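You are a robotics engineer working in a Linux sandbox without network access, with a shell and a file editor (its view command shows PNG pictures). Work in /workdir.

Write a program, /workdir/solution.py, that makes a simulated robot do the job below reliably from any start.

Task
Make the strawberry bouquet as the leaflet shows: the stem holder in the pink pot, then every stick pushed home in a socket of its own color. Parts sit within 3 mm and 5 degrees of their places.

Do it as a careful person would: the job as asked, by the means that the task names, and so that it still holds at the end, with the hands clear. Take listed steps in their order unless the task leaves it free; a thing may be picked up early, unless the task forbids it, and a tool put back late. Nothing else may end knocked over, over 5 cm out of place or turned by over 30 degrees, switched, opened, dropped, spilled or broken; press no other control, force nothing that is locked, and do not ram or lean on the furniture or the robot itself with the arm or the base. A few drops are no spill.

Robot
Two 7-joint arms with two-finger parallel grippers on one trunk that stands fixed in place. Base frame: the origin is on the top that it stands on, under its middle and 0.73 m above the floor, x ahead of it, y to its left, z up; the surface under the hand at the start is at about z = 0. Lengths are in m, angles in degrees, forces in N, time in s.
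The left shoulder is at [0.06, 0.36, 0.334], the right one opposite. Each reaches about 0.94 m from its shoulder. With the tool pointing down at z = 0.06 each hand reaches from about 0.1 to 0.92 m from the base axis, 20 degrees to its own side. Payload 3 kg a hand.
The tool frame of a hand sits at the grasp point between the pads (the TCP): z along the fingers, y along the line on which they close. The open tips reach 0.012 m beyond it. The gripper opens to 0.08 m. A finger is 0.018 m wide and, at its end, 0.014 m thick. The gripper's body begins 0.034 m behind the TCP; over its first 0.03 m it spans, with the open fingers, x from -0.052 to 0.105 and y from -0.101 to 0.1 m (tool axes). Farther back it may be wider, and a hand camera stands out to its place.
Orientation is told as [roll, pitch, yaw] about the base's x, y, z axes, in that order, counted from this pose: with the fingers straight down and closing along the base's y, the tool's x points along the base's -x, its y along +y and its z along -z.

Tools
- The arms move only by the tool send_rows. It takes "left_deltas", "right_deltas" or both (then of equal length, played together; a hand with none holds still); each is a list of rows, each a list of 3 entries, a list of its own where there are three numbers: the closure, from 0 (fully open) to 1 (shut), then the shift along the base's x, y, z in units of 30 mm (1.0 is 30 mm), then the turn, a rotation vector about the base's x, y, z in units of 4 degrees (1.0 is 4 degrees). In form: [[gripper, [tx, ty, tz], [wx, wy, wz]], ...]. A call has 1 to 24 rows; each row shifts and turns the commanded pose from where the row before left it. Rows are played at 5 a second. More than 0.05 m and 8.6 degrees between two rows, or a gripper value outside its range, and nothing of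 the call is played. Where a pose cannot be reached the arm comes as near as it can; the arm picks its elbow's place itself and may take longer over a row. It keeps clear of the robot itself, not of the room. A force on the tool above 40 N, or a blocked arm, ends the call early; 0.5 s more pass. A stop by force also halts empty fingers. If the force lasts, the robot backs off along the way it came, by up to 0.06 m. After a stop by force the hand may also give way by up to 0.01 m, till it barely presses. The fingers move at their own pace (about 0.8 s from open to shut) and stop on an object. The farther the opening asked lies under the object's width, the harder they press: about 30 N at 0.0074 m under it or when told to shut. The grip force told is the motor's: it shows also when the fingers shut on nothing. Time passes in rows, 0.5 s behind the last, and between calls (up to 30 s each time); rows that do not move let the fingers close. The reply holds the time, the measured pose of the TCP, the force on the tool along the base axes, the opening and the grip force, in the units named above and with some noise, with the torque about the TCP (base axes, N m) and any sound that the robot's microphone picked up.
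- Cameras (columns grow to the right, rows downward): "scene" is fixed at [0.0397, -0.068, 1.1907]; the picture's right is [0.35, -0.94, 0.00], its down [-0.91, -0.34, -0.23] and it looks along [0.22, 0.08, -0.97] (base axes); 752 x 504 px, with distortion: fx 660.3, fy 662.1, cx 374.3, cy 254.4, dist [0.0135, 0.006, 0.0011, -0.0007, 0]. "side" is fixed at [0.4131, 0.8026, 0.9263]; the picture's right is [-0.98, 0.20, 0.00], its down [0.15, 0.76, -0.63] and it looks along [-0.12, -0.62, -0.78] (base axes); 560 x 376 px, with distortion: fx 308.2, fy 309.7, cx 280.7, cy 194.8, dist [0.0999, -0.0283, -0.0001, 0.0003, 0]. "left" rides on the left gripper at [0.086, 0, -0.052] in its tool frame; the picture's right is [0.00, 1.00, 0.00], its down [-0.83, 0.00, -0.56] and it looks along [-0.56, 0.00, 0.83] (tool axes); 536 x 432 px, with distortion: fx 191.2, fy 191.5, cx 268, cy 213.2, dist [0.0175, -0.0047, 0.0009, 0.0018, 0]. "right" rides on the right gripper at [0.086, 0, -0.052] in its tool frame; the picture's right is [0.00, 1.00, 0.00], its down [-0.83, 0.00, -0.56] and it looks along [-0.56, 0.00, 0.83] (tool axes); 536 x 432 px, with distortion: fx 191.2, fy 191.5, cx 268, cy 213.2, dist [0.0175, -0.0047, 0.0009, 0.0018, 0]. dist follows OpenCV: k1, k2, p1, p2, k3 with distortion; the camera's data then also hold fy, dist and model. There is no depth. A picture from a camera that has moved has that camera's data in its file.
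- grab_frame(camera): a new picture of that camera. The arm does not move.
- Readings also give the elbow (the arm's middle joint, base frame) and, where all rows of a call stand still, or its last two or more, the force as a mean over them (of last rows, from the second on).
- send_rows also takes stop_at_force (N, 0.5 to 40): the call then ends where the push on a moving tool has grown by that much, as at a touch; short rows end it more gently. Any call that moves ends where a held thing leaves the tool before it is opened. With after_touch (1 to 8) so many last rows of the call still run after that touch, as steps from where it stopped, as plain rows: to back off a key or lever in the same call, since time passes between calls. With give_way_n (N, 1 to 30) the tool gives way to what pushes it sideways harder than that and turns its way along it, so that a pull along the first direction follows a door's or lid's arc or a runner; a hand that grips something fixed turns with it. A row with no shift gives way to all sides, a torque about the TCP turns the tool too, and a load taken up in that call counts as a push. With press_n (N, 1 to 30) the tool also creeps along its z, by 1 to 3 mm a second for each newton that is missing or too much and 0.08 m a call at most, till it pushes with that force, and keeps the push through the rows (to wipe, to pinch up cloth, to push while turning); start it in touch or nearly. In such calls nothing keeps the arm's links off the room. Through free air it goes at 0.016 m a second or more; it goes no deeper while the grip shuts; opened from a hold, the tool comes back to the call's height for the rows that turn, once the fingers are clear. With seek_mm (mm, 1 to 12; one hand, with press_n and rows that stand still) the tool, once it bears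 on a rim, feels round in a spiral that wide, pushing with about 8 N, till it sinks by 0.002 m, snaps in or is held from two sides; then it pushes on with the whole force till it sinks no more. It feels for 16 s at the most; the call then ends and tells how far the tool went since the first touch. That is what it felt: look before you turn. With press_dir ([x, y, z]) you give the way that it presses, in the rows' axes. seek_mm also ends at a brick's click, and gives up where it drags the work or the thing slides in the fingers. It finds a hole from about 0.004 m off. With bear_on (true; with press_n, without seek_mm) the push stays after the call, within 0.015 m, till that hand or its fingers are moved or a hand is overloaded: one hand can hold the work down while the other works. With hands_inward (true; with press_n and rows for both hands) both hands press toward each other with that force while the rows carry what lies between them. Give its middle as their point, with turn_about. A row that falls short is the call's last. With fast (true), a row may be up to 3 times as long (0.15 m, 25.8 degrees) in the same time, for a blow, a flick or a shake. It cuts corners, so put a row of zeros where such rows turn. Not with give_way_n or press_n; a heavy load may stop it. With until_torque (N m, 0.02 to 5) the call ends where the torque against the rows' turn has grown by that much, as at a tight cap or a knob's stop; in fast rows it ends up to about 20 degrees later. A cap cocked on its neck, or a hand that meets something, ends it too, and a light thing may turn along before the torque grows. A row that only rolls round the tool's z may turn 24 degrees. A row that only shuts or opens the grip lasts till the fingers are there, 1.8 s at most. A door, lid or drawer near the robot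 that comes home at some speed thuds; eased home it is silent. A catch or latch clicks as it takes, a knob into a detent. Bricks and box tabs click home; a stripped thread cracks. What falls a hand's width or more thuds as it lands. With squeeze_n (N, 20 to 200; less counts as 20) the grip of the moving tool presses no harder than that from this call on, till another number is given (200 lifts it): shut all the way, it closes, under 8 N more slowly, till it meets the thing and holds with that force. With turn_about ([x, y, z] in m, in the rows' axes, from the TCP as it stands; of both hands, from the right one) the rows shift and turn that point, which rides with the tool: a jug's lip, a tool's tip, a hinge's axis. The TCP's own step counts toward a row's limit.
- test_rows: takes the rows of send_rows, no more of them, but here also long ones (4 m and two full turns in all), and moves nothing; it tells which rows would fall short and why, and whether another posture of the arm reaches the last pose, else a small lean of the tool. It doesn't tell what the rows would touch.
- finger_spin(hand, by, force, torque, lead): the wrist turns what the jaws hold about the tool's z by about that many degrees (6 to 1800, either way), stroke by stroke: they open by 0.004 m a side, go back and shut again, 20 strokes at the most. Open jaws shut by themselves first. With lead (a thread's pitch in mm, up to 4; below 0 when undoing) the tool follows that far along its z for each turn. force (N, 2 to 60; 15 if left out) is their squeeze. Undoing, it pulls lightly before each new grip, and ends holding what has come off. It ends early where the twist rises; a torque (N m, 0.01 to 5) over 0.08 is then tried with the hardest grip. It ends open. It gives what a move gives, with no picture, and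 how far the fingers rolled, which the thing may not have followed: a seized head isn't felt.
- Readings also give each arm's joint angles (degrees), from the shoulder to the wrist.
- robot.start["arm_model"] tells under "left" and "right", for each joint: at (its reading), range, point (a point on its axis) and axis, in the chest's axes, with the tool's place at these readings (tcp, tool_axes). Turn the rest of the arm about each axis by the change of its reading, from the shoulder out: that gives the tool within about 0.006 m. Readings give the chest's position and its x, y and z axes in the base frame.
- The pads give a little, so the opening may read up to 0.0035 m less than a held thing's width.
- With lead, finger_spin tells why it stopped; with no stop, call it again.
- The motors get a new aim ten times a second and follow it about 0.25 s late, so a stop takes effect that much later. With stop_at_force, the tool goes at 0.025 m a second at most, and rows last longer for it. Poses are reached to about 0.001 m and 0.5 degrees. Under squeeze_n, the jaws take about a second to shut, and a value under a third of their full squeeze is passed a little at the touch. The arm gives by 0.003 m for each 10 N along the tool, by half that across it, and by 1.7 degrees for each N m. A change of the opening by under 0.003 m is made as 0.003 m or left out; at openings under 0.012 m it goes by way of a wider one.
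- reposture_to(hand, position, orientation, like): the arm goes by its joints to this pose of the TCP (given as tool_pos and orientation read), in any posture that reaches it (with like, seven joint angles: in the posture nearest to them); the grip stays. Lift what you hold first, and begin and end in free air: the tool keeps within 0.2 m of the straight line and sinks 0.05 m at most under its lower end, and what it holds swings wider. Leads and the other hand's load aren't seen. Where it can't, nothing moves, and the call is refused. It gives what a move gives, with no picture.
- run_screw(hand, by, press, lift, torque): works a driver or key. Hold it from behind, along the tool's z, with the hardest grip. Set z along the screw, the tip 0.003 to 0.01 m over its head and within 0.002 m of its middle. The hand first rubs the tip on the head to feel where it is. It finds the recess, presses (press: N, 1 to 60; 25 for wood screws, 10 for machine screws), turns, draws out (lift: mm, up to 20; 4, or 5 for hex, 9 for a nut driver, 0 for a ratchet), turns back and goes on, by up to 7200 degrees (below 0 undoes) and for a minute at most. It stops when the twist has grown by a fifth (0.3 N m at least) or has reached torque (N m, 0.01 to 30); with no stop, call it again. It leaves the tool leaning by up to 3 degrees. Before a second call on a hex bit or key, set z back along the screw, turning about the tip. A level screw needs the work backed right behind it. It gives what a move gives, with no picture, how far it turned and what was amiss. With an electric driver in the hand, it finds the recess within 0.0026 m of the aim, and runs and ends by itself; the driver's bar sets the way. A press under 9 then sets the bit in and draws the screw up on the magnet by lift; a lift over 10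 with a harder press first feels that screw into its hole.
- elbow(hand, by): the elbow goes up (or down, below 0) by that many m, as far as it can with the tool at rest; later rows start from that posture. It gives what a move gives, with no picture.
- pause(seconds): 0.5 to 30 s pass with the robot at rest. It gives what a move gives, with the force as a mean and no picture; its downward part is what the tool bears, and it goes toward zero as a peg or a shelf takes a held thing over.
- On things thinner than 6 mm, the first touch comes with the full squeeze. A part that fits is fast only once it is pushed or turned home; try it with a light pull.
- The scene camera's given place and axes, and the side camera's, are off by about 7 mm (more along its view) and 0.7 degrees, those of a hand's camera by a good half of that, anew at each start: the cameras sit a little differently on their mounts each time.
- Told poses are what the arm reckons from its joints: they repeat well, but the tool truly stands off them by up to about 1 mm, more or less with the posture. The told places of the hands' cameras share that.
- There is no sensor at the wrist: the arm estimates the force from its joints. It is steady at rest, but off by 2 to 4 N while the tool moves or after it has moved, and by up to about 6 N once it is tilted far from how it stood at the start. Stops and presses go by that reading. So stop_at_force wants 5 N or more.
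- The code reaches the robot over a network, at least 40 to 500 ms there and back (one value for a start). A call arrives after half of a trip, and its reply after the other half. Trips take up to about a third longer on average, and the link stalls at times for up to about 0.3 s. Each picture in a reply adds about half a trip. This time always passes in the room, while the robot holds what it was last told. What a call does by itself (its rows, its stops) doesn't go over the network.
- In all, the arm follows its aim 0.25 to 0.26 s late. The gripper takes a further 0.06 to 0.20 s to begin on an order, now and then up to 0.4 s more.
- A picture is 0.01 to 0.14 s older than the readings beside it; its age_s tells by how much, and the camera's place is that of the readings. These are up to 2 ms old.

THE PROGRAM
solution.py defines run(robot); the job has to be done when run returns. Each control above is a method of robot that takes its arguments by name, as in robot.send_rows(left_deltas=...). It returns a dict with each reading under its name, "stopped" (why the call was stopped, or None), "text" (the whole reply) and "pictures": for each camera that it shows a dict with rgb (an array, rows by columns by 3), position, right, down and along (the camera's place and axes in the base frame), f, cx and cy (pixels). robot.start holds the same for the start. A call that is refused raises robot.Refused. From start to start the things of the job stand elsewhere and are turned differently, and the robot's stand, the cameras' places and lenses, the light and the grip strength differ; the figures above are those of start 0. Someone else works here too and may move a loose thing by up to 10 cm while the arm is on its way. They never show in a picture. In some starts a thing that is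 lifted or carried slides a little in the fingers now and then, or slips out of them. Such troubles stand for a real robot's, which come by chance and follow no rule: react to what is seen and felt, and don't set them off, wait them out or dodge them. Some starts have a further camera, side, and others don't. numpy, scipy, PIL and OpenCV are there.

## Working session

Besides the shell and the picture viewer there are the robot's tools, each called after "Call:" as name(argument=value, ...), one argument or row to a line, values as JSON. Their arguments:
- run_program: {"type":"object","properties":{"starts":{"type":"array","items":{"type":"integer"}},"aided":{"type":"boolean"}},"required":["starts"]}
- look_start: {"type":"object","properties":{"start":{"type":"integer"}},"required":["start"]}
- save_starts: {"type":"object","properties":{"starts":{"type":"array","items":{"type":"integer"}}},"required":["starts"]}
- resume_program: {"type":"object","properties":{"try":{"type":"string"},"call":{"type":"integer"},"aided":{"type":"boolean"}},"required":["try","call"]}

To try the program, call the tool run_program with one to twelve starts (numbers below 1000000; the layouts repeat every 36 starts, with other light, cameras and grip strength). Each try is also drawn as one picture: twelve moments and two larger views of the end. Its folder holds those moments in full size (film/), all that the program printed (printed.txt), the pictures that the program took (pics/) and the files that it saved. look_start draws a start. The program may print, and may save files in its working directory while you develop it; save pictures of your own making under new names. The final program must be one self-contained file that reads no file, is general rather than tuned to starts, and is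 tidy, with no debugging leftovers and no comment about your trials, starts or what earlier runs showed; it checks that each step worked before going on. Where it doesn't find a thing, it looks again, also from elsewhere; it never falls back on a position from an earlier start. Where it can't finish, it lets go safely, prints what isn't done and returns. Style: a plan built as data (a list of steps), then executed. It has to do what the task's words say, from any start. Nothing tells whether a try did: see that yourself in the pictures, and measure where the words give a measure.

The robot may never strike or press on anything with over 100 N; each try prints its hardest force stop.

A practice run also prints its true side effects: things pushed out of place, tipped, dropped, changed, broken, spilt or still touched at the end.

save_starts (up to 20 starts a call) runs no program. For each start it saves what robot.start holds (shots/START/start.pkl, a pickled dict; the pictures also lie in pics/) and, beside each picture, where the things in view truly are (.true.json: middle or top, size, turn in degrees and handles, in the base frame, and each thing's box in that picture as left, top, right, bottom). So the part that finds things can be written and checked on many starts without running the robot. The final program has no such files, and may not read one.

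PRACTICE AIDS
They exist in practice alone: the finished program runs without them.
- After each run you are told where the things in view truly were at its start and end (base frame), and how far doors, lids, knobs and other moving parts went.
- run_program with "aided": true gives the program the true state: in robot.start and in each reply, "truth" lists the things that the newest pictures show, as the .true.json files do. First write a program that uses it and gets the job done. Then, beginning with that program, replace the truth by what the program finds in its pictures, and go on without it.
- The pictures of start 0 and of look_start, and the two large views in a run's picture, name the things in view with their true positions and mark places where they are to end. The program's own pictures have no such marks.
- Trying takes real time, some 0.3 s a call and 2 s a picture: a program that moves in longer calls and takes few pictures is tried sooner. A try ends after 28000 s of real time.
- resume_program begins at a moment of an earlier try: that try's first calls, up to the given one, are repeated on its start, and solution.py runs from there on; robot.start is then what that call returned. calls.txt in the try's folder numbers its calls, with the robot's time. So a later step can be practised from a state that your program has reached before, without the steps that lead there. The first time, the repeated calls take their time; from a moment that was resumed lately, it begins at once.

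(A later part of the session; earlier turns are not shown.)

```bash
cd /workdir && ps aux | grep -E "t_seq|python" | grep -v grep; cat /tmp/seq.txt | tail -20; cat build.sh; ls dev; diff -r src backup/src_ctx15 | head -200
```

```text
22 183s shift [0. 0.] handovers 11 lays 3 drags 1 noroute 0 nofollow 0 worst [11.7, 12.6, 14.6] []
29 168s shift [0. 0.] handovers 9 lays 1 drags 2 noroute 0 nofollow 1 worst [6.9, 8.3, 13.3] []
cd /workdir; cat src/*.py $@ > solution.py; python3 -m py_compile solution.py && wc -l solution.py
aim.py
all_find.sh
calls.py
cl.py
col.py
col2.py
drift.py
e1.py
env.py
ex4.py
ex5.py
fake.py
fake0.py
h_drag.py
heads.py
hold.py
holdpic.py
holds.py
hook.py
maps.py
mount.py
only_pot.py
p.py
par.sh
rec.py
refus.py
refused.py
replay.py
rolls.py
savetab.py
sb.py
shapecal.py
show.py
sub.py
survey0.py
survey1.py
t1.py
t_192.py
t_310.py
t_310b.py
t_angle.py
t_arm.py
t_dir.py
t_ev.py
t_final.py
t_find.py
t_first.py
t_foot.py
t_foot2.py
t_hold.py
t_hold2.py
t_lift.py
t_marg.py
t_meet.py
t_mem.py
t_open.py
t_pick.py
t_plant.py
t_plant2.py
t_post.py
t_post2.py
t_pot.py
t_rack.py
t_ref.py
t_ref2.py
t_resurvey.py
t_retab.py
t_self.py
t_seq.py
t_slips.py
t_sock.py
t_sock2.py
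t_sock3.py
t_surv.py
t_turn.py
t_walls.py
t_why.py
upto_gold.py
why.py
x_jam.py
diff -r src/a_geom.py backup/src_ctx15/a_geom.py
3,6c3,5
< The job is the list of steps in PLAN, at the end of the file, in the order of the leaflet.  The hand
< cameras survey the table, and the ways of each step (pick, hand over, insert) are worked out on the
< model that this gives.  Every action is checked by sight or by feel; one that fails leads to another
< way or to a new survey, and the job is over when a survey finds no step due any more.
---
> The hand cameras survey the table and a model of it is kept up to date.  For each stick a short
> list of steps (pick, hand over, insert) is planned against that model and then carried out; every
> step is checked by sight or by feel, and a step that fails leads to a new look and a new plan.
diff -r src/b_arm.py backup/src_ctx15/b_arm.py
18,19d17
< # How much wider the robot takes the balls of the foot and of the links when it keeps the other arm off them.
< BERTHS = np.concatenate([[0, 18, 0, 0, 0], np.where(LINK_OF_BALL < 2, 21, 10)]) * MM
104,105c102,103
<         body = np.vstack([self.foot, self.link_balls(frames)]) + np.outer(BERTHS, [0, 0, 0, 1])
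<         return np.vstack([body, place_balls(frames[7], hand_balls(opening))])
---
>         links = self.link_balls(frames) + np.outer(np.where(LINK_OF_BALL < 2, 21, 10), [0, 0, 0, MM])
>         return np.vstack([self.foot, links, place_balls(frames[7], hand_balls(opening))])
diff -r src/c_things.py backup/src_ctx15/c_things.py
65c65
< RACK_PITCH, RACK_FLOOR, RACK_PLAY = 60 * MM, 6 * MM, 2 * DEG
---
> RACK_PITCH, RACK_FLOOR = 60 * MM, 6 * MM
diff -r src/e_find.py backup/src_ctx15/e_find.py
59,60c59
<         return ((points[..., 1] > self.right + margin) & (points[..., 1] < self.left - margin)
<                 & (points[..., 0] < self.front - margin))
---
>         return (points[..., 1] > self.right + margin) & (points[..., 1] < self.left - margin) & (points[..., 0] < self.front - margin)
245,247c244,246
<                     untried = votes * ((possible @ tried.T).max(1) < np.cos(apart))
<                     if untried.max() > 0.6 * votes.max():
<                         tried = np.vstack([tried, possible[np.argmax(untried)]])
---
>                     left = votes * ((possible @ tried.T).max(1) < np.cos(apart))
>                     if left.max() > 0.6 * votes.max():
>                         tried = np.vstack([tried, possible[np.argmax(left)]])
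267,268c266
<         self.take_best(standing, 0.15,
<                        lambda stick: not stick.rack and self.table.planted(stick.kind) < earlier.planted(stick.kind))
---
>         self.take_best(standing, 0.15, lambda stick: not stick.rack and self.table.planted(stick.kind) < earlier.planted(stick.kind))
diff -r src/g_work.py backup/src_ctx15/g_work.py
65,66c65
<             if hand.held and (hand.opening < EMPTY
<                               or f"({hand.name} hand): the held thing left" in str(self.readings["stopped"])):
---
>             if hand.held and (hand.opening < EMPTY or f"({hand.name} hand): the held thing left" in str(self.readings["stopped"])):
213,214c212
<         costs = (5 * (1 - np.abs(sides[:, 1])) + 6 * hidden.mean(1)
<                  + 3 * (1 - before_green(self.table, eyes[:, None], marks).mean(1)))
---
>         costs = 5 * (1 - np.abs(sides[:, 1])) + 6 * hidden.mean(1) + 3 * (1 - before_green(self.table, eyes[:, None], marks).mean(1))
diff -r src/h_plan.py backup/src_ctx15/h_plan.py
189,190c189
<     return Grasps(invert(stick.frame) @ tools @ pose(-lowest_edge), opening, opening, 2 * np.abs(leans),
<                   np.zeros((len(tools), 7)))
---
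>     return Grasps(invert(stick.frame) @ tools @ pose(-lowest_edge), opening, opening, 2 * np.abs(leans), np.zeros((len(tools), 7)))
362,363c361
<             return (any(planner.pick(thing, going_on) for thing in things)
<                     or any(planner.drag(thing, going_on) for thing in things))
---
>             return any(planner.pick(thing, going_on) for thing in things) or any(planner.drag(thing, going_on) for thing in things)
365,366c363
<         near = sorted((stick for stick in self.table.waiting() if stick not in things and distance(stick) < 0.15),
<                       key=distance)[:8]
---
>         near = sorted((stick for stick in self.table.waiting() if stick not in things and distance(stick) < 0.15), key=distance)[:8]
507c504
<         costs = costs[choices] + sum(2 * (1 - tools[hand][:, :3, 2] @ unit([0.08, -hand.arm.shoulder[1], -0.4]))
---
>         costs = costs[choices] + sum(2 * (1 - tools[hand][:, :3, 2] @ unit([0.2, -hand.arm.shoulder[1], -0.4] * np.array([0.4, 1, 1])))
diff -r src/i_job.py backup/src_ctx15/i_job.py
5d4
< TRIAL_LIFT = 12 * MM  # how far a stick is raised in its rack to see that the rack stays down
133,154d131
<     def rack_height(self, hand, rack, point):
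<         """The height at which the hand's camera shows this point of the rack."""
<         seen = self.spot(rack, self.look(hand), play=([3, 3, 10], [6, 6, 2]), needed=-1)
<         return place(seen.frame @ invert(rack.frame), point[None])[0, 2]
< 
<     def loosen(self, hand, rack):
<         """Raises a stick a little in its hole.  Returns the tool pose from which it slid, or None.
< 
<         A stick that leans binds and takes the rack along, so it is stood upright first, or else tilted a little.
<         """
<         tip, lean, tool = hand.load.tip, across(hand.load.axis, EZ), hand.tool
<         lean = unit(lean) * min(norm(lean), RACK_PLAY)
<         for tilt in (0, RACK_PLAY, -RACK_PLAY):
<             start = pose(tip, turn_onto(EZ + lean, EZ + tilt * tool[:3, 1])) @ pose(-tip) @ tool
<             self.ease(hand, start, 15)
<             height = self.rack_height(hand, rack, tip)
<             self.ease(hand, shifted(start, EZ * TRIAL_LIFT), 15)
<             if self.rack_height(hand, rack, tip) < height + 2.5 * MM:
<                 return start
<             self.ease(hand, start, 15)
<         return None
< 
158,159c135,139
<         start = self.loosen(hand, rack) if rack else hand.tool
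<         if start is None or any(self.ease(hand, shifted(start, shift), 15) > 0.02 for shift in way.exit):
---
>         if rack:  # a leaning stick may bind in its hole, and then takes the rack along
>             tip = hand.load.tip
>             self.ease(hand, pose(tip, turn_onto(hand.load.axis, EZ)) @ pose(-tip) @ hand.tool, 15)
>         start = hand.tool
>         if any(self.ease(hand, shifted(start, shift), 15) > 0.02 for shift in way.exit):
```

```bash
cd /workdir && cat src/i_job.py
```

```text
# ---------------------------------------------------------------------------- doing things

TOUCH, GENTLE, FIRM = 7, 20, 30  # N: a touch, the grip on a head, and that on a shaft
CLOSE_LOOK = 25 * MM  # how far from a tight grasp a second picture is taken
TRIAL_LIFT = 12 * MM  # how far a stick is raised in its rack to see that the rack stays down
HOVER = 5 * MM  # height of a stick's tip over its socket for the last picture
OVERSHOOT = 7 * MM  # how far beyond its place a thing is aimed, so that a touch ends the move
TWIST = 2.5 * DEG  # how far a heart's face may be turned from its place
PATIENCE = 9  # attempts after which a stick is put down to be picked up afresh
FEELERS = (0, 2 * MM, -2 * MM)  # where the tip is tried, toward the camera and away from it


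def squared_up(thing, grasp):
    """The thing's frame in the tool's, once the pads have drawn it to their middle and laid it flat against them."""
    short, aside = grasp.settings[4:6]
    middle, turn = place(thing.frame @ grasp.tool, np.array([[0, -aside, short]]))[0], np.eye(3)
    if thing.kind and not grasp.on_head:
        turn = turn_onto(thing.axis, across(thing.axis, EY))
    elif thing.kind and thing.kind.flat and abs(thing.frame[1, 1]) > 0.7:
        turn = turn_onto(thing.frame[:3, 1], EY * thing.frame[1, 1])
    return pose(across(middle, EY), turn) @ pose(-middle) @ thing.frame


class Job(Workplace):
    """The handling of the things; each action checks its outcome and raises Setback if it failed."""

    def __init__(self, robot):
        super().__init__(robot)
        self.shunned = []  # tool poses that did not work
        self.attempts = 0  # to plant the stick in hand
        self.pot_places = []  # where the pot stood at first, and where someone else has put it since

    @property
    def planner(self):
        return Planner(self.table, self.hands, self.shunned)

    @property
    def loaded(self):
        return next((hand for hand in self.hands.values() if hand.held), None)

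    def go_to_start(self, way, posture=None):
        try:
            self.travel(way.hand, way.posture if posture is None else posture)
        except Setback:
            self.shunned.append(way.tool)
            raise

    @contextmanager
    def taking(self, way, posture=None):
        """Goes to the start of the way.  After a setback the hand comes back there, and the way is shunned."""
        self.go_to_start(way, posture)
        start = way.hand.tool
        try:
            yield
        except Setback as setback:
            if not isinstance(setback, Slide):
                self.shunned.append(way.tool)
            way.hand.move(start, step=0.01, stop_at_force=20)
            raise

    def ease(self, hand, goal, force=TOUCH):
        """A straight move that ends at a touch.  Returns how far from the goal it ended."""
        stopped = hand.move(goal, step=5 * MM, stop_at_force=force)
        if stopped and "force" not in stopped:
            raise held_up(hand, stopped)
        return norm(hand.tool[:3, 3] - goal[:3, 3]) if stopped else 0.0

    def back_off(self, hand):
        """Out along the way in, and on for as long again where there is room."""
        shift = -hand.tool[:3, 2] * BACK_OFF
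        twice = self.farther(hand, hand.posture, shift, 2) is not None
        hand.move(shifted(hand.tool, shift * (1 + twice)), step=0.01, stop_at_force=20)

    def farther(self, hand, posture, shift, times=1):
        """The posture after so many straight moves, if the last leads into more open room; else None."""
        trail = hand.arm.follow(posture, shifted(hand.arm.tool(posture), shift * times))
        if trail is not None:
            gaps = self.clearance(hand).free(trail[len(trail) * (times - 1) // times:])
            if gaps.min() >= min(gaps[0] - MM, 8 * MM):
                return trail[-1]
        return None

    def release(self, hand, play):
        hand.held = None
        hand.grip(hand.opening + 2 * MM + 2 * play)

    def go_in(self, way, seen):
        """Brings the open fingers round the thing by sight.  Returns its frame in the tool's."""
        hand, grasp, thing = way.hand, way.grasp, way.thing
        for distance in (CLOSE_LOOK, 0) if grasp.cost > 2 else (0,):
            if seen is None:
                raise Setback("a thing is not where it was seen")
            if not way.suits(seen):
                raise Setback("a thing has moved")
            short = self.ease(hand, backed(shifted(way.tool, way.shift_for(seen)), distance))
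            if short > 3 * MM:
                raise Setback(f"the {hand.name} hand met something on its way in")
            if short:
                hand.move(backed(hand.tool, 0.7 * MM))
            if distance:
                seen = self.spot(thing, self.look(hand), [seen.frame]) or seen
        return invert(hand.tool) @ seen.frame

    def shut(self, way, squeeze):
        """Shuts the fingers, and tells if they stop at the thing's width."""
        hand, grasp, on_head = way.hand, way.grasp, way.thing.kind and way.grasp.on_head
        hand.grip(0, GENTLE if on_head else squeeze)
        hand.measured = 0
        return max(grasp.width - 6 * MM, EMPTY) < hand.opening < grasp.width + (8 if on_head else 3) * MM

    @contextmanager
    def reaching(self, way):
        """Brings the hand to a thing on the table, and gives the thing's frame in the tool's."""
        hand = way.hand
        self.park(self.other(hand))
        if self.clearance(hand).hand(hand.tool[None], hand.opening, shut_to=0)[0][0] < 3 * MM:
            self.park(hand)
        hand.grip(min(hand.opening, way.grasp.opening))
        with self.taking(way):
            hand.grip(way.grasp.opening)
            yield self.go_in(way, self.spot(way.thing, self.look(hand)))

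    def drag(self, way):
        """Slides a lying stick along under the fingertips."""
        hand, press = way.hand, dict(press_n=5, press_dir=[0, 0, -1])
        with self.reaching(way):
            hand.send([(np.zeros(3), np.zeros(3))] * 5, **press)
            if hand.move(shifted(hand.tool, way.exit[0]), step=4 * MM, stop_at_force=15, **press):
                self.shunned.append(way.tool)
        hand.move(backed(hand.tool), step=0.01, stop_at_force=20)
        self.survey()

    def rack_height(self, hand, rack, point):
        """The height at which the hand's camera shows this point of the rack."""
        seen = self.spot(rack, self.look(hand), play=([3, 3, 10], [6, 6, 2]), needed=-1)
        return place(seen.frame @ invert(rack.frame), point[None])[0, 2]

    def loosen(self, hand, rack):
        """Raises a stick a little in its hole.  Returns the tool pose from which it slid, or None.

        A stick that leans binds and takes the rack along, so it is stood upright first, or else tilted a little.
        """
        tip, lean, tool = hand.load.tip, across(hand.load.axis, EZ), hand.tool
        lean = unit(lean) * min(norm(lean), RACK_PLAY)
        for tilt in (0, RACK_PLAY, -RACK_PLAY):
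            start = pose(tip, turn_onto(EZ + lean, EZ + tilt * tool[:3, 1])) @ pose(-tip) @ tool
            self.ease(hand, start, 15)
            height = self.rack_height(hand, rack, tip)
            self.ease(hand, shifted(start, EZ * TRIAL_LIFT), 15)
            if self.rack_height(hand, rack, tip) < height + 2.5 * MM:
                return start
            self.ease(hand, start, 15)
        return None

    def lift(self, way):
        """Takes the thing that was just gripped out of its place.  Tells if it came free."""
        hand, rack = way.hand, way.thing.rack
        start = self.loosen(hand, rack) if rack else hand.tool
        if start is None or any(self.ease(hand, shifted(start, shift), 15) > 0.02 for shift in way.exit):
            return False
        return not rack or self.spot(rack, self.look(hand)) is not None

    def pick(self, way):
        hand, thing = way.hand, way.thing
        with self.reaching(way) as frame:
            if not self.shut(way, FIRM):
                hand.grip(way.grasp.opening)
                raise Setback(f"the {hand.name} hand did not get hold")
            hand.take(thing, squared_up(thing.at(frame), way.grasp))
            self.table.remove(thing)
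            self.attempts = 0
            start = hand.tool
            if not self.lift(way):
                self.knocks += 1
                self.ease(hand, start, 15)
                self.release(hand, 4 * MM)
                raise Setback("a thing is caught in its place")

    def hand_over(self, giver, going_on):
        ways = self.planner.hand_over(giver, going_on)
        if ways is None:
            raise Detour("the hands find no way to meet")
        (give, take), taker = ways, self.other(giver)
        self.park(taker)
        self.go_to_start(give)
        take.thing = giver.load
        taker.grip(take.grasp.opening)
        if not (self.find_load(giver) or self.find_load(giver)):
            raise Detour("the stick cannot be made out between the hands")
        if not take.suits(giver.load):
            raise Slide("the stick has turned in the fingers")
        held = giver.held
        with self.taking(take):
            seen = self.spot(giver.load, self.look(taker, without=giver), jostled(giver.load.frame))
            if seen is None or not take.suits(seen):
                raise Slide("the stick is not where it was between the hands")
            frame = self.go_in(take, seen)
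            giver.grip(0, GENTLE)  # a stick breaks between two firm grips
            giver.held = None  # the taker may draw the stick out of the giver's fingers
            if not self.shut(take, GENTLE) and (giver.opening > EMPTY or taker.opening < EMPTY):
                giver.held = held
                taker.grip(take.grasp.opening)
                raise Setback(f"the {taker.name} hand did not get hold")
        taker.take(held, squared_up(held.at(frame), take.grasp))
        self.release(giver, RELEASE)
        if not take.grasp.on_head:
            taker.grip(0, FIRM)
        giver.move(backed(giver.tool), stop_at_force=20)
        self.park(giver)

    def take_aim(self, way, far):
        """Looks from over the socket.  Returns the holder as seen from here, and the tool pose that puts the stick home."""
        hand = way.hand
        view = self.look(hand)
        if self.has_slid(hand, view, by_tip=far):
            raise Slide("the stick has slid in the fingers")
        holder = self.spot_in_pot(view)
        home, tool = home_in(holder, way.socket), way.tool if far else hand.tool
        tilt = np.cross((tool @ hand.held.frame)[:3, 2], home[:3, 2]) * far
        axes = Rotation.from_rotvec(tilt).as_matrix() @ (tool @ hand.held.frame)[:3, :3]
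        length = EZ * hand.held.kind.length
        return holder, pose(place(home, -length[None])[0], axes) @ pose(length) @ invert(hand.held.frame)

    def insert(self, way):
        """Pushes the held stick home and lets go."""
        hand, table = way.hand, self.table
        out = table.home(way.socket)[:3, 2]
        self.park(self.other(hand))
        with self.taking(way, self.farther(hand, way.posture, out * 0.03)):
            holder, target = self.take_aim(way, far=True)
            for feeler in FEELERS:
                if self.ease(hand, shifted(target, out * (SOCKET_DEPTH + HOVER))) > 3 * MM:
                    raise Setback("the stick met something on its way to the socket")
                holder, target = self.take_aim(way, far=False)
                aim = shifted(target, feeler * unit(across(target[:3, 0], out)))
                self.ease(hand, shifted(aim, out * (SOCKET_DEPTH + HOVER - 2 * MM)))
                short = self.ease(hand, shifted(aim, -out * OVERSHOOT))
                if 0 < short < OVERSHOOT + SOCKET_DEPTH / 2:
                    break
                hand.move(shifted(aim, out * (SOCKET_DEPTH + HOVER + 3 * MM)), step=0.01)
                if not short:
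                    raise Detour("the stick finds no bottom")
            else:
                raise Detour("the stick does not find its socket")
        home = home_in(holder, way.socket)
        stick = Stick(hand.held.kind, pose(home[:3, 3], axes_from(out, hand.load.frame[:3, 0])), socket=way.socket)
        hold = hand.held.frame
        table.sticks.append(stick)
        self.leave_standing(hand, stick)
        for _ in range(2 * stick.kind.flat):
            twist = (offset(home, stick.frame)[1] @ out + np.pi / 2) % np.pi - np.pi / 2
            if abs(twist) < TWIST:
                break
            if self.ease(hand, stick.frame @ pose(axes=spin(2, -twist)) @ invert(hold)) < 3 * MM:
                hand.grip(0, GENTLE)  # the pads turn the heart's face outward again
            self.leave_standing(hand, stick)
        stick.frame = table.holder.frame @ invert(holder.frame) @ stick.frame

    def leave_standing(self, hand, stick):
        """Lets go of a stick in its socket, backs off and looks at it."""
        hand.held = None
        hand.grip(stick.kind.thickness + 9 * MM)
        self.back_off(hand)
        if not self.stands(stick, self.look(hand)):
            stick.socket = None
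            raise Setback("the stick is not seen standing in its socket")

    def set_down(self, hand, target):
        """Lowers the held thing till it touches, lets go and backs off."""
        self.ease(hand, shifted(target, EZ * 0.02))
        self.ease(hand, shifted(target, -EZ * 5 * MM))
        frame, kind = hand.load.frame, hand.held.kind
        if hand.tool[2, 3] - target[2, 3] > 5 * MM and not kind:  # a stick that hangs low lies down by itself
            raise Detour("something is in the way of setting down")
        self.release(hand, 6 * MM)
        self.back_off(hand)
        if kind:
            self.table.sticks.append(Stick(kind, frame))
        else:
            self.table.holder = make_holder(frame)

    def unload(self):
        """Puts what is held on a free spot, by way of the other hand where it must."""
        for slope in np.array([12, 12, 12, 70]) * DEG:
            way = self.planner.lay_down(self.loaded, slope)
            if way:
                break
            if self.loaded.held.kind:
                with suppress(Detour):
                    self.hand_over(self.loaded, for_laying_down)
        else:
            raise Setback("there is no place to put a thing down")
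        self.park(self.other(way.hand))
        with self.taking(way):
            self.set_down(way.hand, way.tool)
        self.survey()

    def deliver(self, hand):
        """Gets the held stick into a socket, changing hands where it must."""
        outlook = Outlook(self.planner, hand.held.kind)
        for _ in range(4):
            if hand.on_head and angle_between(-hand.held.axis, spin(1, 15 * DEG) @ EZ) < 53 * DEG and hand.measured < 5:
                self.park(self.other(hand))
                way = self.planner.plant(hand, outlook.urgency) if self.measure_hold(hand) else None
                if cost_of(way) < min(outlook.handing_on(hand, True) + 3, IMPOSSIBLE):
                    return self.insert(way)
            self.hand_over(hand, outlook.going_on)
            hand = self.other(hand)
        raise Detour("the stick cannot be brought to a socket")

    def clear_away(self, way):
        """Moves a stick out of the way."""
        if way.drags:
            self.drag(way)
        else:
            self.pick(way)
            self.unload()

    def fetch(self, wanted, going_on):
        """Picks up the one of wanted() that is most pressing, first clearing away what lies in the way."""
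        for _ in range(8):
            if not wanted():
                raise Setback("the next thing is not in sight")
            planners = (Planner(self.table, self.hands, self.shunned, nudge) for nudge in NUDGES)
            way = next(filter(None, (planner.toward(wanted(), going_on) for planner in planners)), None)
            if way is None:
                break
            if way.thing in wanted() and not way.drags:
                self.pick(way)
                return way.hand
            self.clear_away(way)
        raise Setback("the next thing is out of reach")

    # The steps of the plan.

    def draw_pot(self):
        """Where the arms have no room to work round the pot, takes it by its wall and draws it a little aside."""
        if all(norm(self.table.pot.position - spot) > POT_PLAY + 6 * MM for spot in self.pot_places):
            self.pot_places.append(self.table.pot.position)
        way = None if self.loaded else self.planner.draw_pot(self.pot_places)
        if way is None:
            return
        hand = way.hand
        with self.reaching(way):
            try:
                if not self.shut(way, FIRM):
                    raise Setback(f"the {hand.name} hand did not get hold of the pot")
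                for shift in (EZ * 3 * MM, way.exit[0], -EZ * 3 * MM):
                    self.ease(hand, shifted(hand.tool, shift), 20)
            finally:
                hand.grip(way.grasp.opening)
        hand.move(backed(hand.tool), step=0.01, stop_at_force=20)
        self.survey()

    def seat_holder(self):
        if self.loaded and self.loaded.held.kind:
            self.unload()
        hand = self.loaded or self.fetch(lambda: [self.table.holder], anyhow)
        way, table = self.planner.seat(hand), self.table
        if way is None:
            self.unload()
            raise Detour("the pot is out of this hand's reach")
        axes = (way.tool @ hand.held.frame)[:3, :3]
        self.park(self.other(hand))
        with self.taking(way):
            view = self.look(hand)
            held, own_view = self.refit_hold(hand, view, (7, 4, 2.5, 1.5))
            if evidence(held, own_view) > SEEN:
                hand.held.frame = held.frame
            pot = self.spot(table.pot, view)
            if pot is None or norm(pot.position - table.pot.position) > 0.01:
                raise Setback("the pot has moved")
            seat = pose(pot.position + EZ * HOLDER_SEAT, axes)
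            self.set_down(hand, seat @ invert(hand.held.frame))
        seen = self.spot(table.holder, self.look(hand), [seat])
        if seen is None or norm(seen.position - seat[:3, 3]) > 6 * MM:
            raise Setback("the holder is not seen to sit in the pot")
        table.holder.frame = pose(table.pot.position + EZ * HOLDER_SEAT, axes_from(EZ, seen.frame[:3, 0]))

    def make_room(self, kind):
        """Moves away the sticks that the bouquet would fence in once it has this kind."""
        for _ in range(5):
            way = None if self.loaded else self.planner.fenced_in(kind)
            if way is None:
                return
            self.clear_away(way)

    def plant_stick(self, kind):
        self.attempts += 1
        if self.loaded and (self.loaded.held.kind is not kind or self.attempts > PATIENCE):
            self.unload()
        if not self.loaded:
            outlook = Outlook(self.planner, kind)
            if not outlook.possible:
                raise Setback(f"no socket for a {kind.name} can be reached")
            self.fetch(lambda: self.table.waiting(kind), outlook.going_on)
        self.deliver(self.loaded)

    def let_go(self):
        """Puts down whatever is still held, and takes both hands out of the way."""
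        for _ in range(3):
            with suppress(Exception):
                if self.loaded:
                    self.unload()
                for hand in self.hands.values():
                    self.park(hand)


# ---------------------------------------------------------------------------- the plan

@dataclass(frozen=True)
class Step:
    """One line of the plan; it is due until the bouquet has this many sticks of the kind."""
    action: str
    kind: Kind = None
    count: int = 0
    tries: int = 25

    def due(self, table):
        if self.kind is None:
            return not table.seated
        return table.seated and table.planted(self.kind) < self.count

    def carry_out(self, job):
        getattr(job, self.action)(*[self.kind] * (self.kind is not None))


PLAN = [Step("draw_pot", tries=4), Step("seat_holder")] + [
    step for kind in KINDS
    for step in [Step("make_room", kind, 1, tries=5)] + [Step("plant_stick", kind, count + 1) for count in range(kind.count)]]
SURVEYS = 45
KNOCKS = 4  # after so many the table is not as it was understood, and the work is given up


def work_through(job, tries):
    """Carries out the steps that are due.  Tells whether there was any."""
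    busy = False
    for step in PLAN:
        while step.due(job.table) and tries[step] < step.tries:
            tries[step] += 1
            busy = True
            try:
                step.carry_out(job)
                break
            except Detour as detour:
                print(f"Another way is needed: {detour}.")
    return busy


def run(robot):
    job, tries, checked = Job(robot), dict.fromkeys(PLAN, 0), False
    for _ in range(SURVEYS):
        try:
            job.survey()
            checked = not work_through(job, tries)
        except Exception as setback:  # whatever it was, a new survey starts from what is there
            print(f"Setback: {setback}.")
        if checked or job.knocks >= KNOCKS:
            break
    job.let_go()
    if not checked:
        print("Not done: the last look over the bouquet.")
    if not job.table.seated:
        print("Not done: the stem holder is not in the pot.")
    for kind in KINDS:
        if job.table.free_sockets(kind):
            print(f"Not done: {len(job.table.free_sockets(kind))} of the sockets for a {kind.name} are empty.")
```

```bash
cd /workdir && kill 16208; cat dev/hook.py; bash build.sh dev/hook.py
```

```text
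# ======== development hook (not part of the final program)
import pickle as _pk, time as _tm, traceback as _tb
_run = run
_L = dict(calls=[], events=[], pics=0, truth=None, t=0)
def _say(*a): print('%d' % _L['t'], *a, flush=True)
def _r(v, n=1): return str((np.round(np.asarray(v, float), n) + 0).tolist()).replace(' ', '').replace('0.', '.' if n > 1 else '0.')
class _Rec:
    def __init__(s, robot): s._robot = robot; s.start = robot.start; s.Refused = robot.Refused
    def __getattr__(s, name):
        def f(**kw):
            r = getattr(s._robot, name)(**kw)
            keep = {k: v for k, v in r.items() if k != 'pictures'}
            if name == 'grab_frame':
                _L['pics'] += 1; _L['truth'] = r.get('truth')
                keep['pictures'] = {c: {k: v for k, v in p.items() if k != 'rgb'} for c, p in r['pictures'].items()}
            _L['t'] = r.get('time_s', _L['t']); _L['calls'].append((name, kw, keep))
            return r
        return f
def _true(thing, frame=None):
    if not _L['truth']: return ''
    t = thing.at(thing.frame if frame is None else frame)
    if t.kind:
        c = [x for x in _L['truth'] if x['name'].startswith(t.kind.name)]
        if not c: return 'true ?'
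        d = [t.tip + t.axis * x['size'][2] / 2 - x['centre'] for x in c]; i = int(np.argmin(norm(np.array(d))))
        return 'err %s tilt %.0f' % (_r(d[i] * 1e3), np.degrees(np.arccos(t.axis[2])) - c[i]['tilt']) if norm(d[i]) < .05 else 'true ?'
    c = [x for x in _L['truth'] if x['name'] == ('stem holder' if len(t.solids) > 1 else 'pink pot')]
    return 'err %s' % _r((t.position + t.axis * c[0]['size'][2] / 2 - c[0]['centre']) * 1e3) if c else 'true ?'
def _name(t): return t.kind.colour if t.kind else 'holder' if len(t.solids) > 1 else 'rack' if t.solids[0].colour == 'wood' else 'pot'
def _thing(t): return dict(name=_name(t), frame=t.frame, hinge=t.hinge, leeway=t.leeway, racked=bool(t.rack), socket=getattr(t, 'socket', None))
def _view(v): return dict(pic=v.pic, told=v.told, cam=v.camera.frame, green=v.green, shaded=v.shaded, wobble=v.wobble.frame, open=cv2.imencode('.png', (v.open > .5).astype('u1'))[1])
def _wrap(cls, name):
    def deco(g):
        f = getattr(cls, name); setattr(cls, name, lambda self, *a, **k: g(f, self, *a, **k))
    return deco
@_wrap(Workplace, 'look')
def _(f, s, *a, **k):
    v = f(s, *a, **k); v.pic = _L['pics']; v.green = v.camera.green; return v
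def _ev(t, v): return 'ev %.2f %s' % (evidence(t, v), _r([*support(t, [v], .5), coloured(t, v)] if t.kind else [], 2))
@_wrap(Workplace, 'call')
def _(f, s, c, **k):
    r = f(s, c, **k)
    if r and 'force' not in r: _say('   stop:', r[:150]); _L['events'].append(dict(what='stop', call=c, args=k, calls=len(_L['calls']), text=r))
    return r
@_wrap(Workplace, 'survey')
def _(f, s):
    n = _L['pics']
    try: f(s)
    except Setback: raise
    except Exception: print('BUG', _tb.format_exc()); raise
    T = s.table
    _say('SURVEY pics %d-%d' % (n + 1, _L['pics']), 'sticks', len(T.sticks), 'loose', sum(not x.standing for x in T.sticks), 'planted', sum(x.socket is not None for x in T.sticks), 'seated', T.seated)
    _L['events'].append(dict(what='survey', pics=(n + 1, _L['pics']), calls=len(_L['calls']), cams={h: (s.cameras[h].frame, s.cameras[h].green) for h in HANDS}, held=[h.held and _thing(h.held) for h in s.hands.values()], walls=(T.right, T.left, T.front), pot=T.pot.frame, holder=T.holder and T.holder.frame, racks=[r.frame for r in T.racks], leaflet=T.leaflet.frame, sticks=[(KINDS.index(x.kind), x.frame, bool(x.rack), x.socket) for x in T.sticks]))
@_wrap(Workplace, 'spot')
def _(f, s, t, view, *g, **k):
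    if 'play' in k: return f(s, t, view, *g, **k)
    b = t.at(g[0][0]) if g else t; r = f(s, t, view, *g, **k); x = r or b; V = s.shown(t, view, x)
    _say('    see#%d' % view.pic, _name(t), '' if r else 'NOT SEEN', _ev(x, V), 'd', _r((x.position - b.position) * 1e3), '%.0fdeg' % (angle_between(x.axis, b.axis) / DEG), _true(x))
    _L['events'].append(dict(what='find', before=_thing(b), after=_thing(x), ok=bool(r), views=[_view(V)], truth=_L['truth'])); return r
@_wrap(Workplace, 'stands')
def _(f, s, t, view):
    b = t.at(t.frame); V = s.shown(t, view); r = f(s, t, view)
    _say('    stands#%d' % view.pic, r, _ev(t, V), 'lean %.1f' % (angle_between(t.axis, b.axis) / DEG), 'roll %.1f' % ((offset(s.table.home(t.socket), t.frame)[1] @ t.axis / DEG + 90) % 180 - 90) if t.kind.flat else '', _true(t))
    _L['events'].append(dict(what='find', before=_thing(b), after=_thing(t), ok=bool(r), views=[_view(V)], truth=_L['truth'])); return r
@_wrap(Workplace, 'refit_hold')
def _(f, s, h, view, re, *g):
    b = h.held; tool = h.tool; t, V = f(s, h, view, re, *g)
    _say('    hold#%d' % view.pic, 'was %.2f' % evidence(b, V), _ev(t, V), *(('at', _r(t.position * 1e3), 'tip', _r(t.tip * 1e3 if t.kind else t.axis * 57), _true(t, tool @ t.frame)) if len(re) > 3 else ()), *(('dtip', _r((t.tip - b.tip) * 1e3), 'TIP' if shows_tip(V, t) else '') if t.kind else ()))
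    _L['events'].append(dict(what='hold', before=_thing(b), after=_thing(t), views=[_view(V)], tool=tool, truth=_L['truth'])); return t, V
@_wrap(Workplace, 'look_across')
def _(f, s, h):
    v = _L['across'] = f(s, h); return v
@_wrap(Workplace, 'find_load')
def _(f, s, h):
    b = h.load; r = f(s, h); x = h.load; v = _L.pop('across')
    if v is None: _say('    across: no viewpoint'); return r
    V = s.shown(h.held, v, x); d = (invert(h.tool) @ v.frame)[:3, 3]
    _say('    across#%d' % v.pic, _name(x), '' if r else 'NOT SEEN', 'ev %.2f' % evidence(x, V, .1), _r([*support(x, [V], .1), coloured(x, V)], 2), 'd', _r((x.position - b.position) @ h.tool[:3, :3] * 1e3), '%.0fdeg' % (angle_between(x.axis, b.axis) / DEG), 'eye', _r(d, 2), _true(x))
    _L['events'].append(dict(what='across', before=_thing(b), after=_thing(x), ok=bool(r), views=[_view(V)], hand=h.name, tool=h.tool, calls=len(_L['calls']), truth=_L['truth'])); return r
@_wrap(Job, 'take_aim')
def _(f, s, w, far):
    r = f(s, w, far); m = r[0].frame @ SOCKETS[w.socket][1]; d = w.hand.load.tip - m[:3, 3]; x = unit(across(w.hand.tool[:3, 0], m[:3, 2]))
    if not far: _say('    off', _r(np.array([d @ x, d @ np.cross(m[:3, 2], x), d @ m[:3, 2]]) * 1e3), 'ang %.1f' % (angle_between(w.hand.load.axis, m[:3, 2]) / DEG))
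    return r
@_wrap(Job, 'rack_height')
def _(f, s, h, rack, p):
    r = f(s, h, rack, p); _say('    rack#%d %.1f' % (_L['pics'], (r - p[2]) * 1e3), _r(h.reading('force'))); return r
@_wrap(Job, 'ease')
def _(f, s, h, goal, *a, **k):
    r = f(s, h, goal, *a, **k)
    if r: _say('    touch short %.1f' % (r * 1e3))
    return r
def _grasp(what, w, t): _say(what, w.hand.name, _name(t), _r(t.position, 3), 'set', _r(w.grasp.settings / GRASP_UNITS, 0).replace('.0', ''), 'cost %.1f' % w.cost, 'exit', w.exit and len(w.exit), 'call', len(_L['calls']))
@_wrap(Job, 'pick')
def _(f, s, w):
    _grasp('  PICK', w, w.thing); return f(s, w)
@_wrap(Job, 'go_in')
def _(f, s, w, seen):
    if not w.exit: _grasp('  TAKE', w, w.thing)
    return f(s, w, seen)
@_wrap(Job, 'shut')
def _(f, s, w, *a):
    r = f(s, w, *a); _say('    shut %.1f of %.1f' % (w.hand.opening * 1e3, w.grasp.width * 1e3), 'grips', s.readings['left_grip_force'], s.readings['right_grip_force']); return r
@_wrap(Job, 'drag')
def _(f, s, w):
    _say('DRAG', w.hand.name, _name(w.thing), _r(w.thing.position, 3), 'by', _r(w.exit[0], 3), 'z', _r(w.tool[:3, 2], 2), 'cost %.1f' % w.cost, 'call', len(_L['calls'])); return f(s, w)
@_wrap(Planner, 'draw_pot')
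def _(f, s, *a):
    w = f(s, *a)
    if w: _say('DRAW', w.hand.name, _r(w.thing.position, 3), 'by', _r(w.exit[0], 3), 'at', _r(w.tool[:3, 3] - w.thing.position, 3), 'cost %.1f' % w.cost, 'call', len(_L['calls']))
    return w
@_wrap(Job, 'insert')
def _(f, s, w):
    _say('  INSERT', w.hand.name, w.socket, 'cost %.1f' % w.cost, 'call', len(_L['calls'])); return f(s, w)
@_wrap(Job, 'leave_standing')
def _(f, s, h, t):
    if h.held: _L['events'].append(dict(what='release', hand=h.name, thing=_thing(h.load)))
    else: _say('    REGRIP %.1f' % (h.opening * 1e3))
    return f(s, h, t)
@_wrap(Job, 'set_down')
def _(f, s, w, t):
    _say('  SET DOWN', _r(t[:3, 3], 3), 'call', len(_L['calls'])); return f(s, w, t)
@_wrap(Job, 'release')
def _(f, s, h, *a):
    if h.held: _L['events'].append(dict(what='release', hand=h.name, thing=_thing(h.load)))
    return f(s, h, *a)
_wt = work_through
def work_through(*a):
    try: return _wt(*a)
    except Setback: raise
    except Exception: print('BUG', _tb.format_exc()); raise
def run(robot):
    import sys, io
    out, t0 = sys.stdout, _tm.process_time()
    sys.stdout = log = open('log.txt', 'w')
    try: _run(_Rec(robot))
    except Exception: print(_tb.format_exc())
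    finally: sys.stdout = out
    log.close(); text = open('log.txt').read()
    _pk.dump(dict(start={k: v for k, v in robot.start.items()}, **_L), open('rec.pkl', 'wb'))
    lines = text.splitlines()
    print('\n'.join(l[:110] for l in lines if l[:1].isalpha())[-300:]); print('t %.0f cpu %.0f calls %d pics %d mem %d' % (_L['t'], _tm.process_time() - t0, len(_L['calls']), _L['pics'], __import__('resource').getrusage(0).ru_maxrss / 1024))
2812 solution.py
```

Call:
run_program(
  starts=[310,321,346],
  aided=true,
)

```text
start 310: the program ran to its end; ended at 3003 s after 1741 calls; force stops 0; side effects: none; picture: runs/046_start310/film.png
truly, at the start (base frame, m): pink pot middle [0.316, -0.097, 0.038], turned -90.0 degrees; stem holder middle [0.449, 0.06, 0.028], turned -90.0 degrees; gold strawberry skewer middle [0.21, -0.382, 0.02], turned 5.0 degrees; white strawberry skewer middle [0.31, -0.226, 0.022], turned 128.0 degrees; white strawberry skewer middle [0.27, -0.341, 0.077], turned 18.0 degrees; white strawberry skewer middle [0.272, -0.401, 0.077], turned -60.0 degrees; white strawberry skewer middle [0.33, -0.279, 0.077], turned 124.0 degrees; pink strawberry skewer middle [0.27, 0.28, 0.063], turned -114.0 degrees; pink strawberry skewer middle [0.272, 0.221, 0.063], turned -98.0 degrees; pink strawberry skewer middle [0.516, 0.252, 0.023], turned -63.0 degrees; pink strawberry skewer middle [0.339, 0.007, 0.022], turned 5.0 degrees; pink strawberry skewer middle [0.37, 0.324, 0.023], turned 43.0 degrees; pink strawberry skewer middle [0.408, 0.183, 0.023], turned -18.0 degrees; pink strawberry skewer middle [0.33, 0.161, 0.063], turned -84.0 degrees; pink strawberry skewer middle [0.317, 0.016, 0.012], turned -87.0 degrees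; chocolate heart pick middle [0.221, -0.229, 0.006], turned 108.0 degrees
truly, at the end (base frame, m): pink pot middle [0.316, -0.097, 0.038], turned -90.0 degrees; stem holder middle [0.315, -0.096, 0.078], turned 92.0 degrees; gold strawberry skewer middle [0.313, -0.098, 0.15], turned -76.0 degrees; white strawberry skewer middle [0.287, -0.126, 0.124], turned 148.0 degrees; white strawberry skewer middle [0.346, -0.125, 0.124], turned -85.0 degrees; white strawberry skewer middle [0.285, -0.068, 0.124], turned 128.0 degrees; white strawberry skewer middle [0.344, -0.066, 0.124], turned 66.0 degrees; pink strawberry skewer middle [0.344, -0.16, 0.106], turned -123.0 degrees; pink strawberry skewer middle [0.287, -0.033, 0.106], turned 61.0 degrees; pink strawberry skewer middle [0.251, -0.125, 0.106], turned -87.0 degrees; pink strawberry skewer middle [0.34, -0.031, 0.106], turned 49.0 degrees; pink strawberry skewer middle [0.381, -0.121, 0.106], turned 52.0 degrees; pink strawberry skewer middle [0.29, -0.162, 0.106], turned -18.0 degrees; pink strawberry skewer middle [0.25, -0.072, 0.106], turned 66.0 degrees; pink strawberry skewer middle [0.379, -0.068, 0.106], turned 99.0 degrees; chocolate heart pick middle [0.313, -0.037, 0.129], turned -179.0 degrees
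k: the left hand did not get hold.
Another way is needed: the stick is not where it was between the hands.
Setback: the left hand did not get hold.
Setback: the left hand did not get hold.
Setback: the left hand met something on its way in.
Another way is needed: the stick has turned in the fingers.
t 3003 cpu 334 calls 1736 pics 461 mem 312

start 321: the program ran to its end; ended at 1448 s after 847 calls; force stops 0; side effects: none; picture: runs/046_start321/film.png
truly, at the start (base frame, m): pink pot middle [0.249, -0.032, 0.038], turned -111.0 degrees; stem holder middle [0.449, 0.11, 0.028], turned -90.0 degrees; gold strawberry skewer middle [0.496, 0.089, 0.017], turned -14.0 degrees; white strawberry skewer middle [0.368, -0.169, 0.022], turned 132.0 degrees; white strawberry skewer middle [0.27, -0.291, 0.077], turned 18.0 degrees; white strawberry skewer middle [0.272, -0.351, 0.077], turned -60.0 degrees; white strawberry skewer middle [0.33, -0.229, 0.077], turned 124.0 degrees; pink strawberry skewer middle [0.226, 0.37, 0.026], turned 101.0 degrees; pink strawberry skewer middle [0.272, 0.271, 0.063], turned -98.0 degrees; pink strawberry skewer middle [0.273, 0.21, 0.063], turned 153.0 degrees; pink strawberry skewer middle [0.326, 0.079, 0.023], turned -91.0 degrees; pink strawberry skewer middle [0.33, 0.331, 0.063], turned 131.0 degrees; pink strawberry skewer middle [0.406, 0.283, 0.023], turned -26.0 degrees; pink strawberry skewer middle [0.241, 0.174, 0.042], turned -108.0 degrees; pink strawberry skewer middle [0.194, 0.101, 0.023], turned -28.0 degrees; chocolate heart pick middle [0.266, -0.184, 0.006], turned -66.0 degrees
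truly, at the end (base frame, m): pink pot middle [0.249, -0.032, 0.038], turned -111.0 degrees; stem holder middle [0.249, -0.031, 0.078], turned 119.0 degrees; gold strawberry skewer middle [0.25, -0.034, 0.15], turned -168.0 degrees; white strawberry skewer middle [0.26, 0.008, 0.124], turned 95.0 degrees; white strawberry skewer middle [0.289, -0.043, 0.124], turned -36.0 degrees; white strawberry skewer middle [0.238, -0.071, 0.124], turned -150.0 degrees; white strawberry skewer middle [0.209, -0.02, 0.124], turned 76.0 degrees; pink strawberry skewer middle [0.319, -0.023, 0.106], turned 139.0 degrees; pink strawberry skewer middle [0.24, 0.038, 0.106], turned -57.0 degrees; pink strawberry skewer middle [0.292, 0.024, 0.106], turned 174.0 degrees; pink strawberry skewer middle [0.304, -0.074, 0.106], turned 169.0 degrees; pink strawberry skewer middle [0.193, 0.012, 0.106], turned -92.0 degrees; pink strawberry skewer middle [0.206, -0.086, 0.106], turned 159.0 degrees; pink strawberry skewer middle [0.179, -0.04, 0.106], turned -4.0 degrees; pink strawberry skewer middle [0.257, -0.101, 0.106], turned -33.0 degrees; chocolate heart pick middle [0.278, -0.083, 0.129], turned -150.0 degrees
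r way is needed: the stick has slid in the fingers.
Another way is needed: the stick has slid in the fingers.
Setback: the left hand has lost its load.
Another way is needed: the right hand was held up (refused: out of reach).
Another way is needed: the left hand was held up (refused: out of reach).
t 1448 cpu 112 calls 847 pics 208 mem 298

start 346: the program ran to its end; ended at 2984 s after 1451 calls; force stops 0; side effects: none; picture: runs/046_start346/film.png
truly, at the start (base frame, m): pink pot middle [0.316, -0.097, 0.038], turned -90.0 degrees; stem holder middle [0.449, 0.06, 0.028], turned -90.0 degrees; gold strawberry skewer middle [0.209, -0.382, 0.02], turned 5.0 degrees; white strawberry skewer middle [0.309, -0.226, 0.022], turned 128.0 degrees; white strawberry skewer middle [0.27, -0.341, 0.077], turned 18.0 degrees; white strawberry skewer middle [0.272, -0.401, 0.077], turned -60.0 degrees; white strawberry skewer middle [0.33, -0.279, 0.077], turned 124.0 degrees; pink strawberry skewer middle [0.27, 0.279, 0.063], turned -114.0 degrees; pink strawberry skewer middle [0.272, 0.221, 0.063], turned -98.0 degrees; pink strawberry skewer middle [0.517, 0.252, 0.023], turned -63.0 degrees; pink strawberry skewer middle [0.339, 0.006, 0.022], turned 5.0 degrees; pink strawberry skewer middle [0.371, 0.324, 0.023], turned 43.0 degrees; pink strawberry skewer middle [0.408, 0.183, 0.023], turned -18.0 degrees; pink strawberry skewer middle [0.33, 0.161, 0.063], turned -84.0 degrees; pink strawberry skewer middle [0.317, 0.016, 0.012], turned -87.0 degrees; chocolate heart pick middle [0.221, -0.229, 0.006], turned 108.0 degrees
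truly, at the end (base frame, m): pink pot middle [0.316, -0.097, 0.038], turned -90.0 degrees; stem holder middle [0.316, -0.096, 0.078], turned 93.0 degrees; gold strawberry skewer middle [0.319, -0.096, 0.15], turned -94.0 degrees; white strawberry skewer middle [0.288, -0.127, 0.124], turned 100.0 degrees; white strawberry skewer middle [0.347, -0.124, 0.124], turned 37.0 degrees; white strawberry skewer middle [0.286, -0.068, 0.124], turned -79.0 degrees; white strawberry skewer middle [0.344, -0.065, 0.124], turned 15.0 degrees; pink strawberry skewer middle [0.339, -0.03, 0.106], turned -67.0 degrees; pink strawberry skewer middle [0.287, -0.033, 0.106], turned 149.0 degrees; pink strawberry skewer middle [0.292, -0.162, 0.106], turned -54.0 degrees; pink strawberry skewer middle [0.382, -0.119, 0.106], turned -125.0 degrees; pink strawberry skewer middle [0.346, -0.159, 0.106], turned 40.0 degrees; pink strawberry skewer middle [0.253, -0.126, 0.106], turned -69.0 degrees; pink strawberry skewer middle [0.25, -0.073, 0.106], turned 64.0 degrees; pink strawberry skewer middle [0.38, -0.066, 0.106], turned 107.0 degrees; chocolate heart pick middle [0.313, -0.037, 0.129], turned -176.0 degrees
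ay is needed: the stick has turned in the fingers.
Another way is needed: the stick is not where it was between the hands.
Another way is needed: the stick has turned in the fingers.
Another way is needed: the stick has turned in the fingers.
Another way is needed: the stick has slid in the fingers.
t 2983 cpu 316 calls 1448 pics 374 mem 306
```

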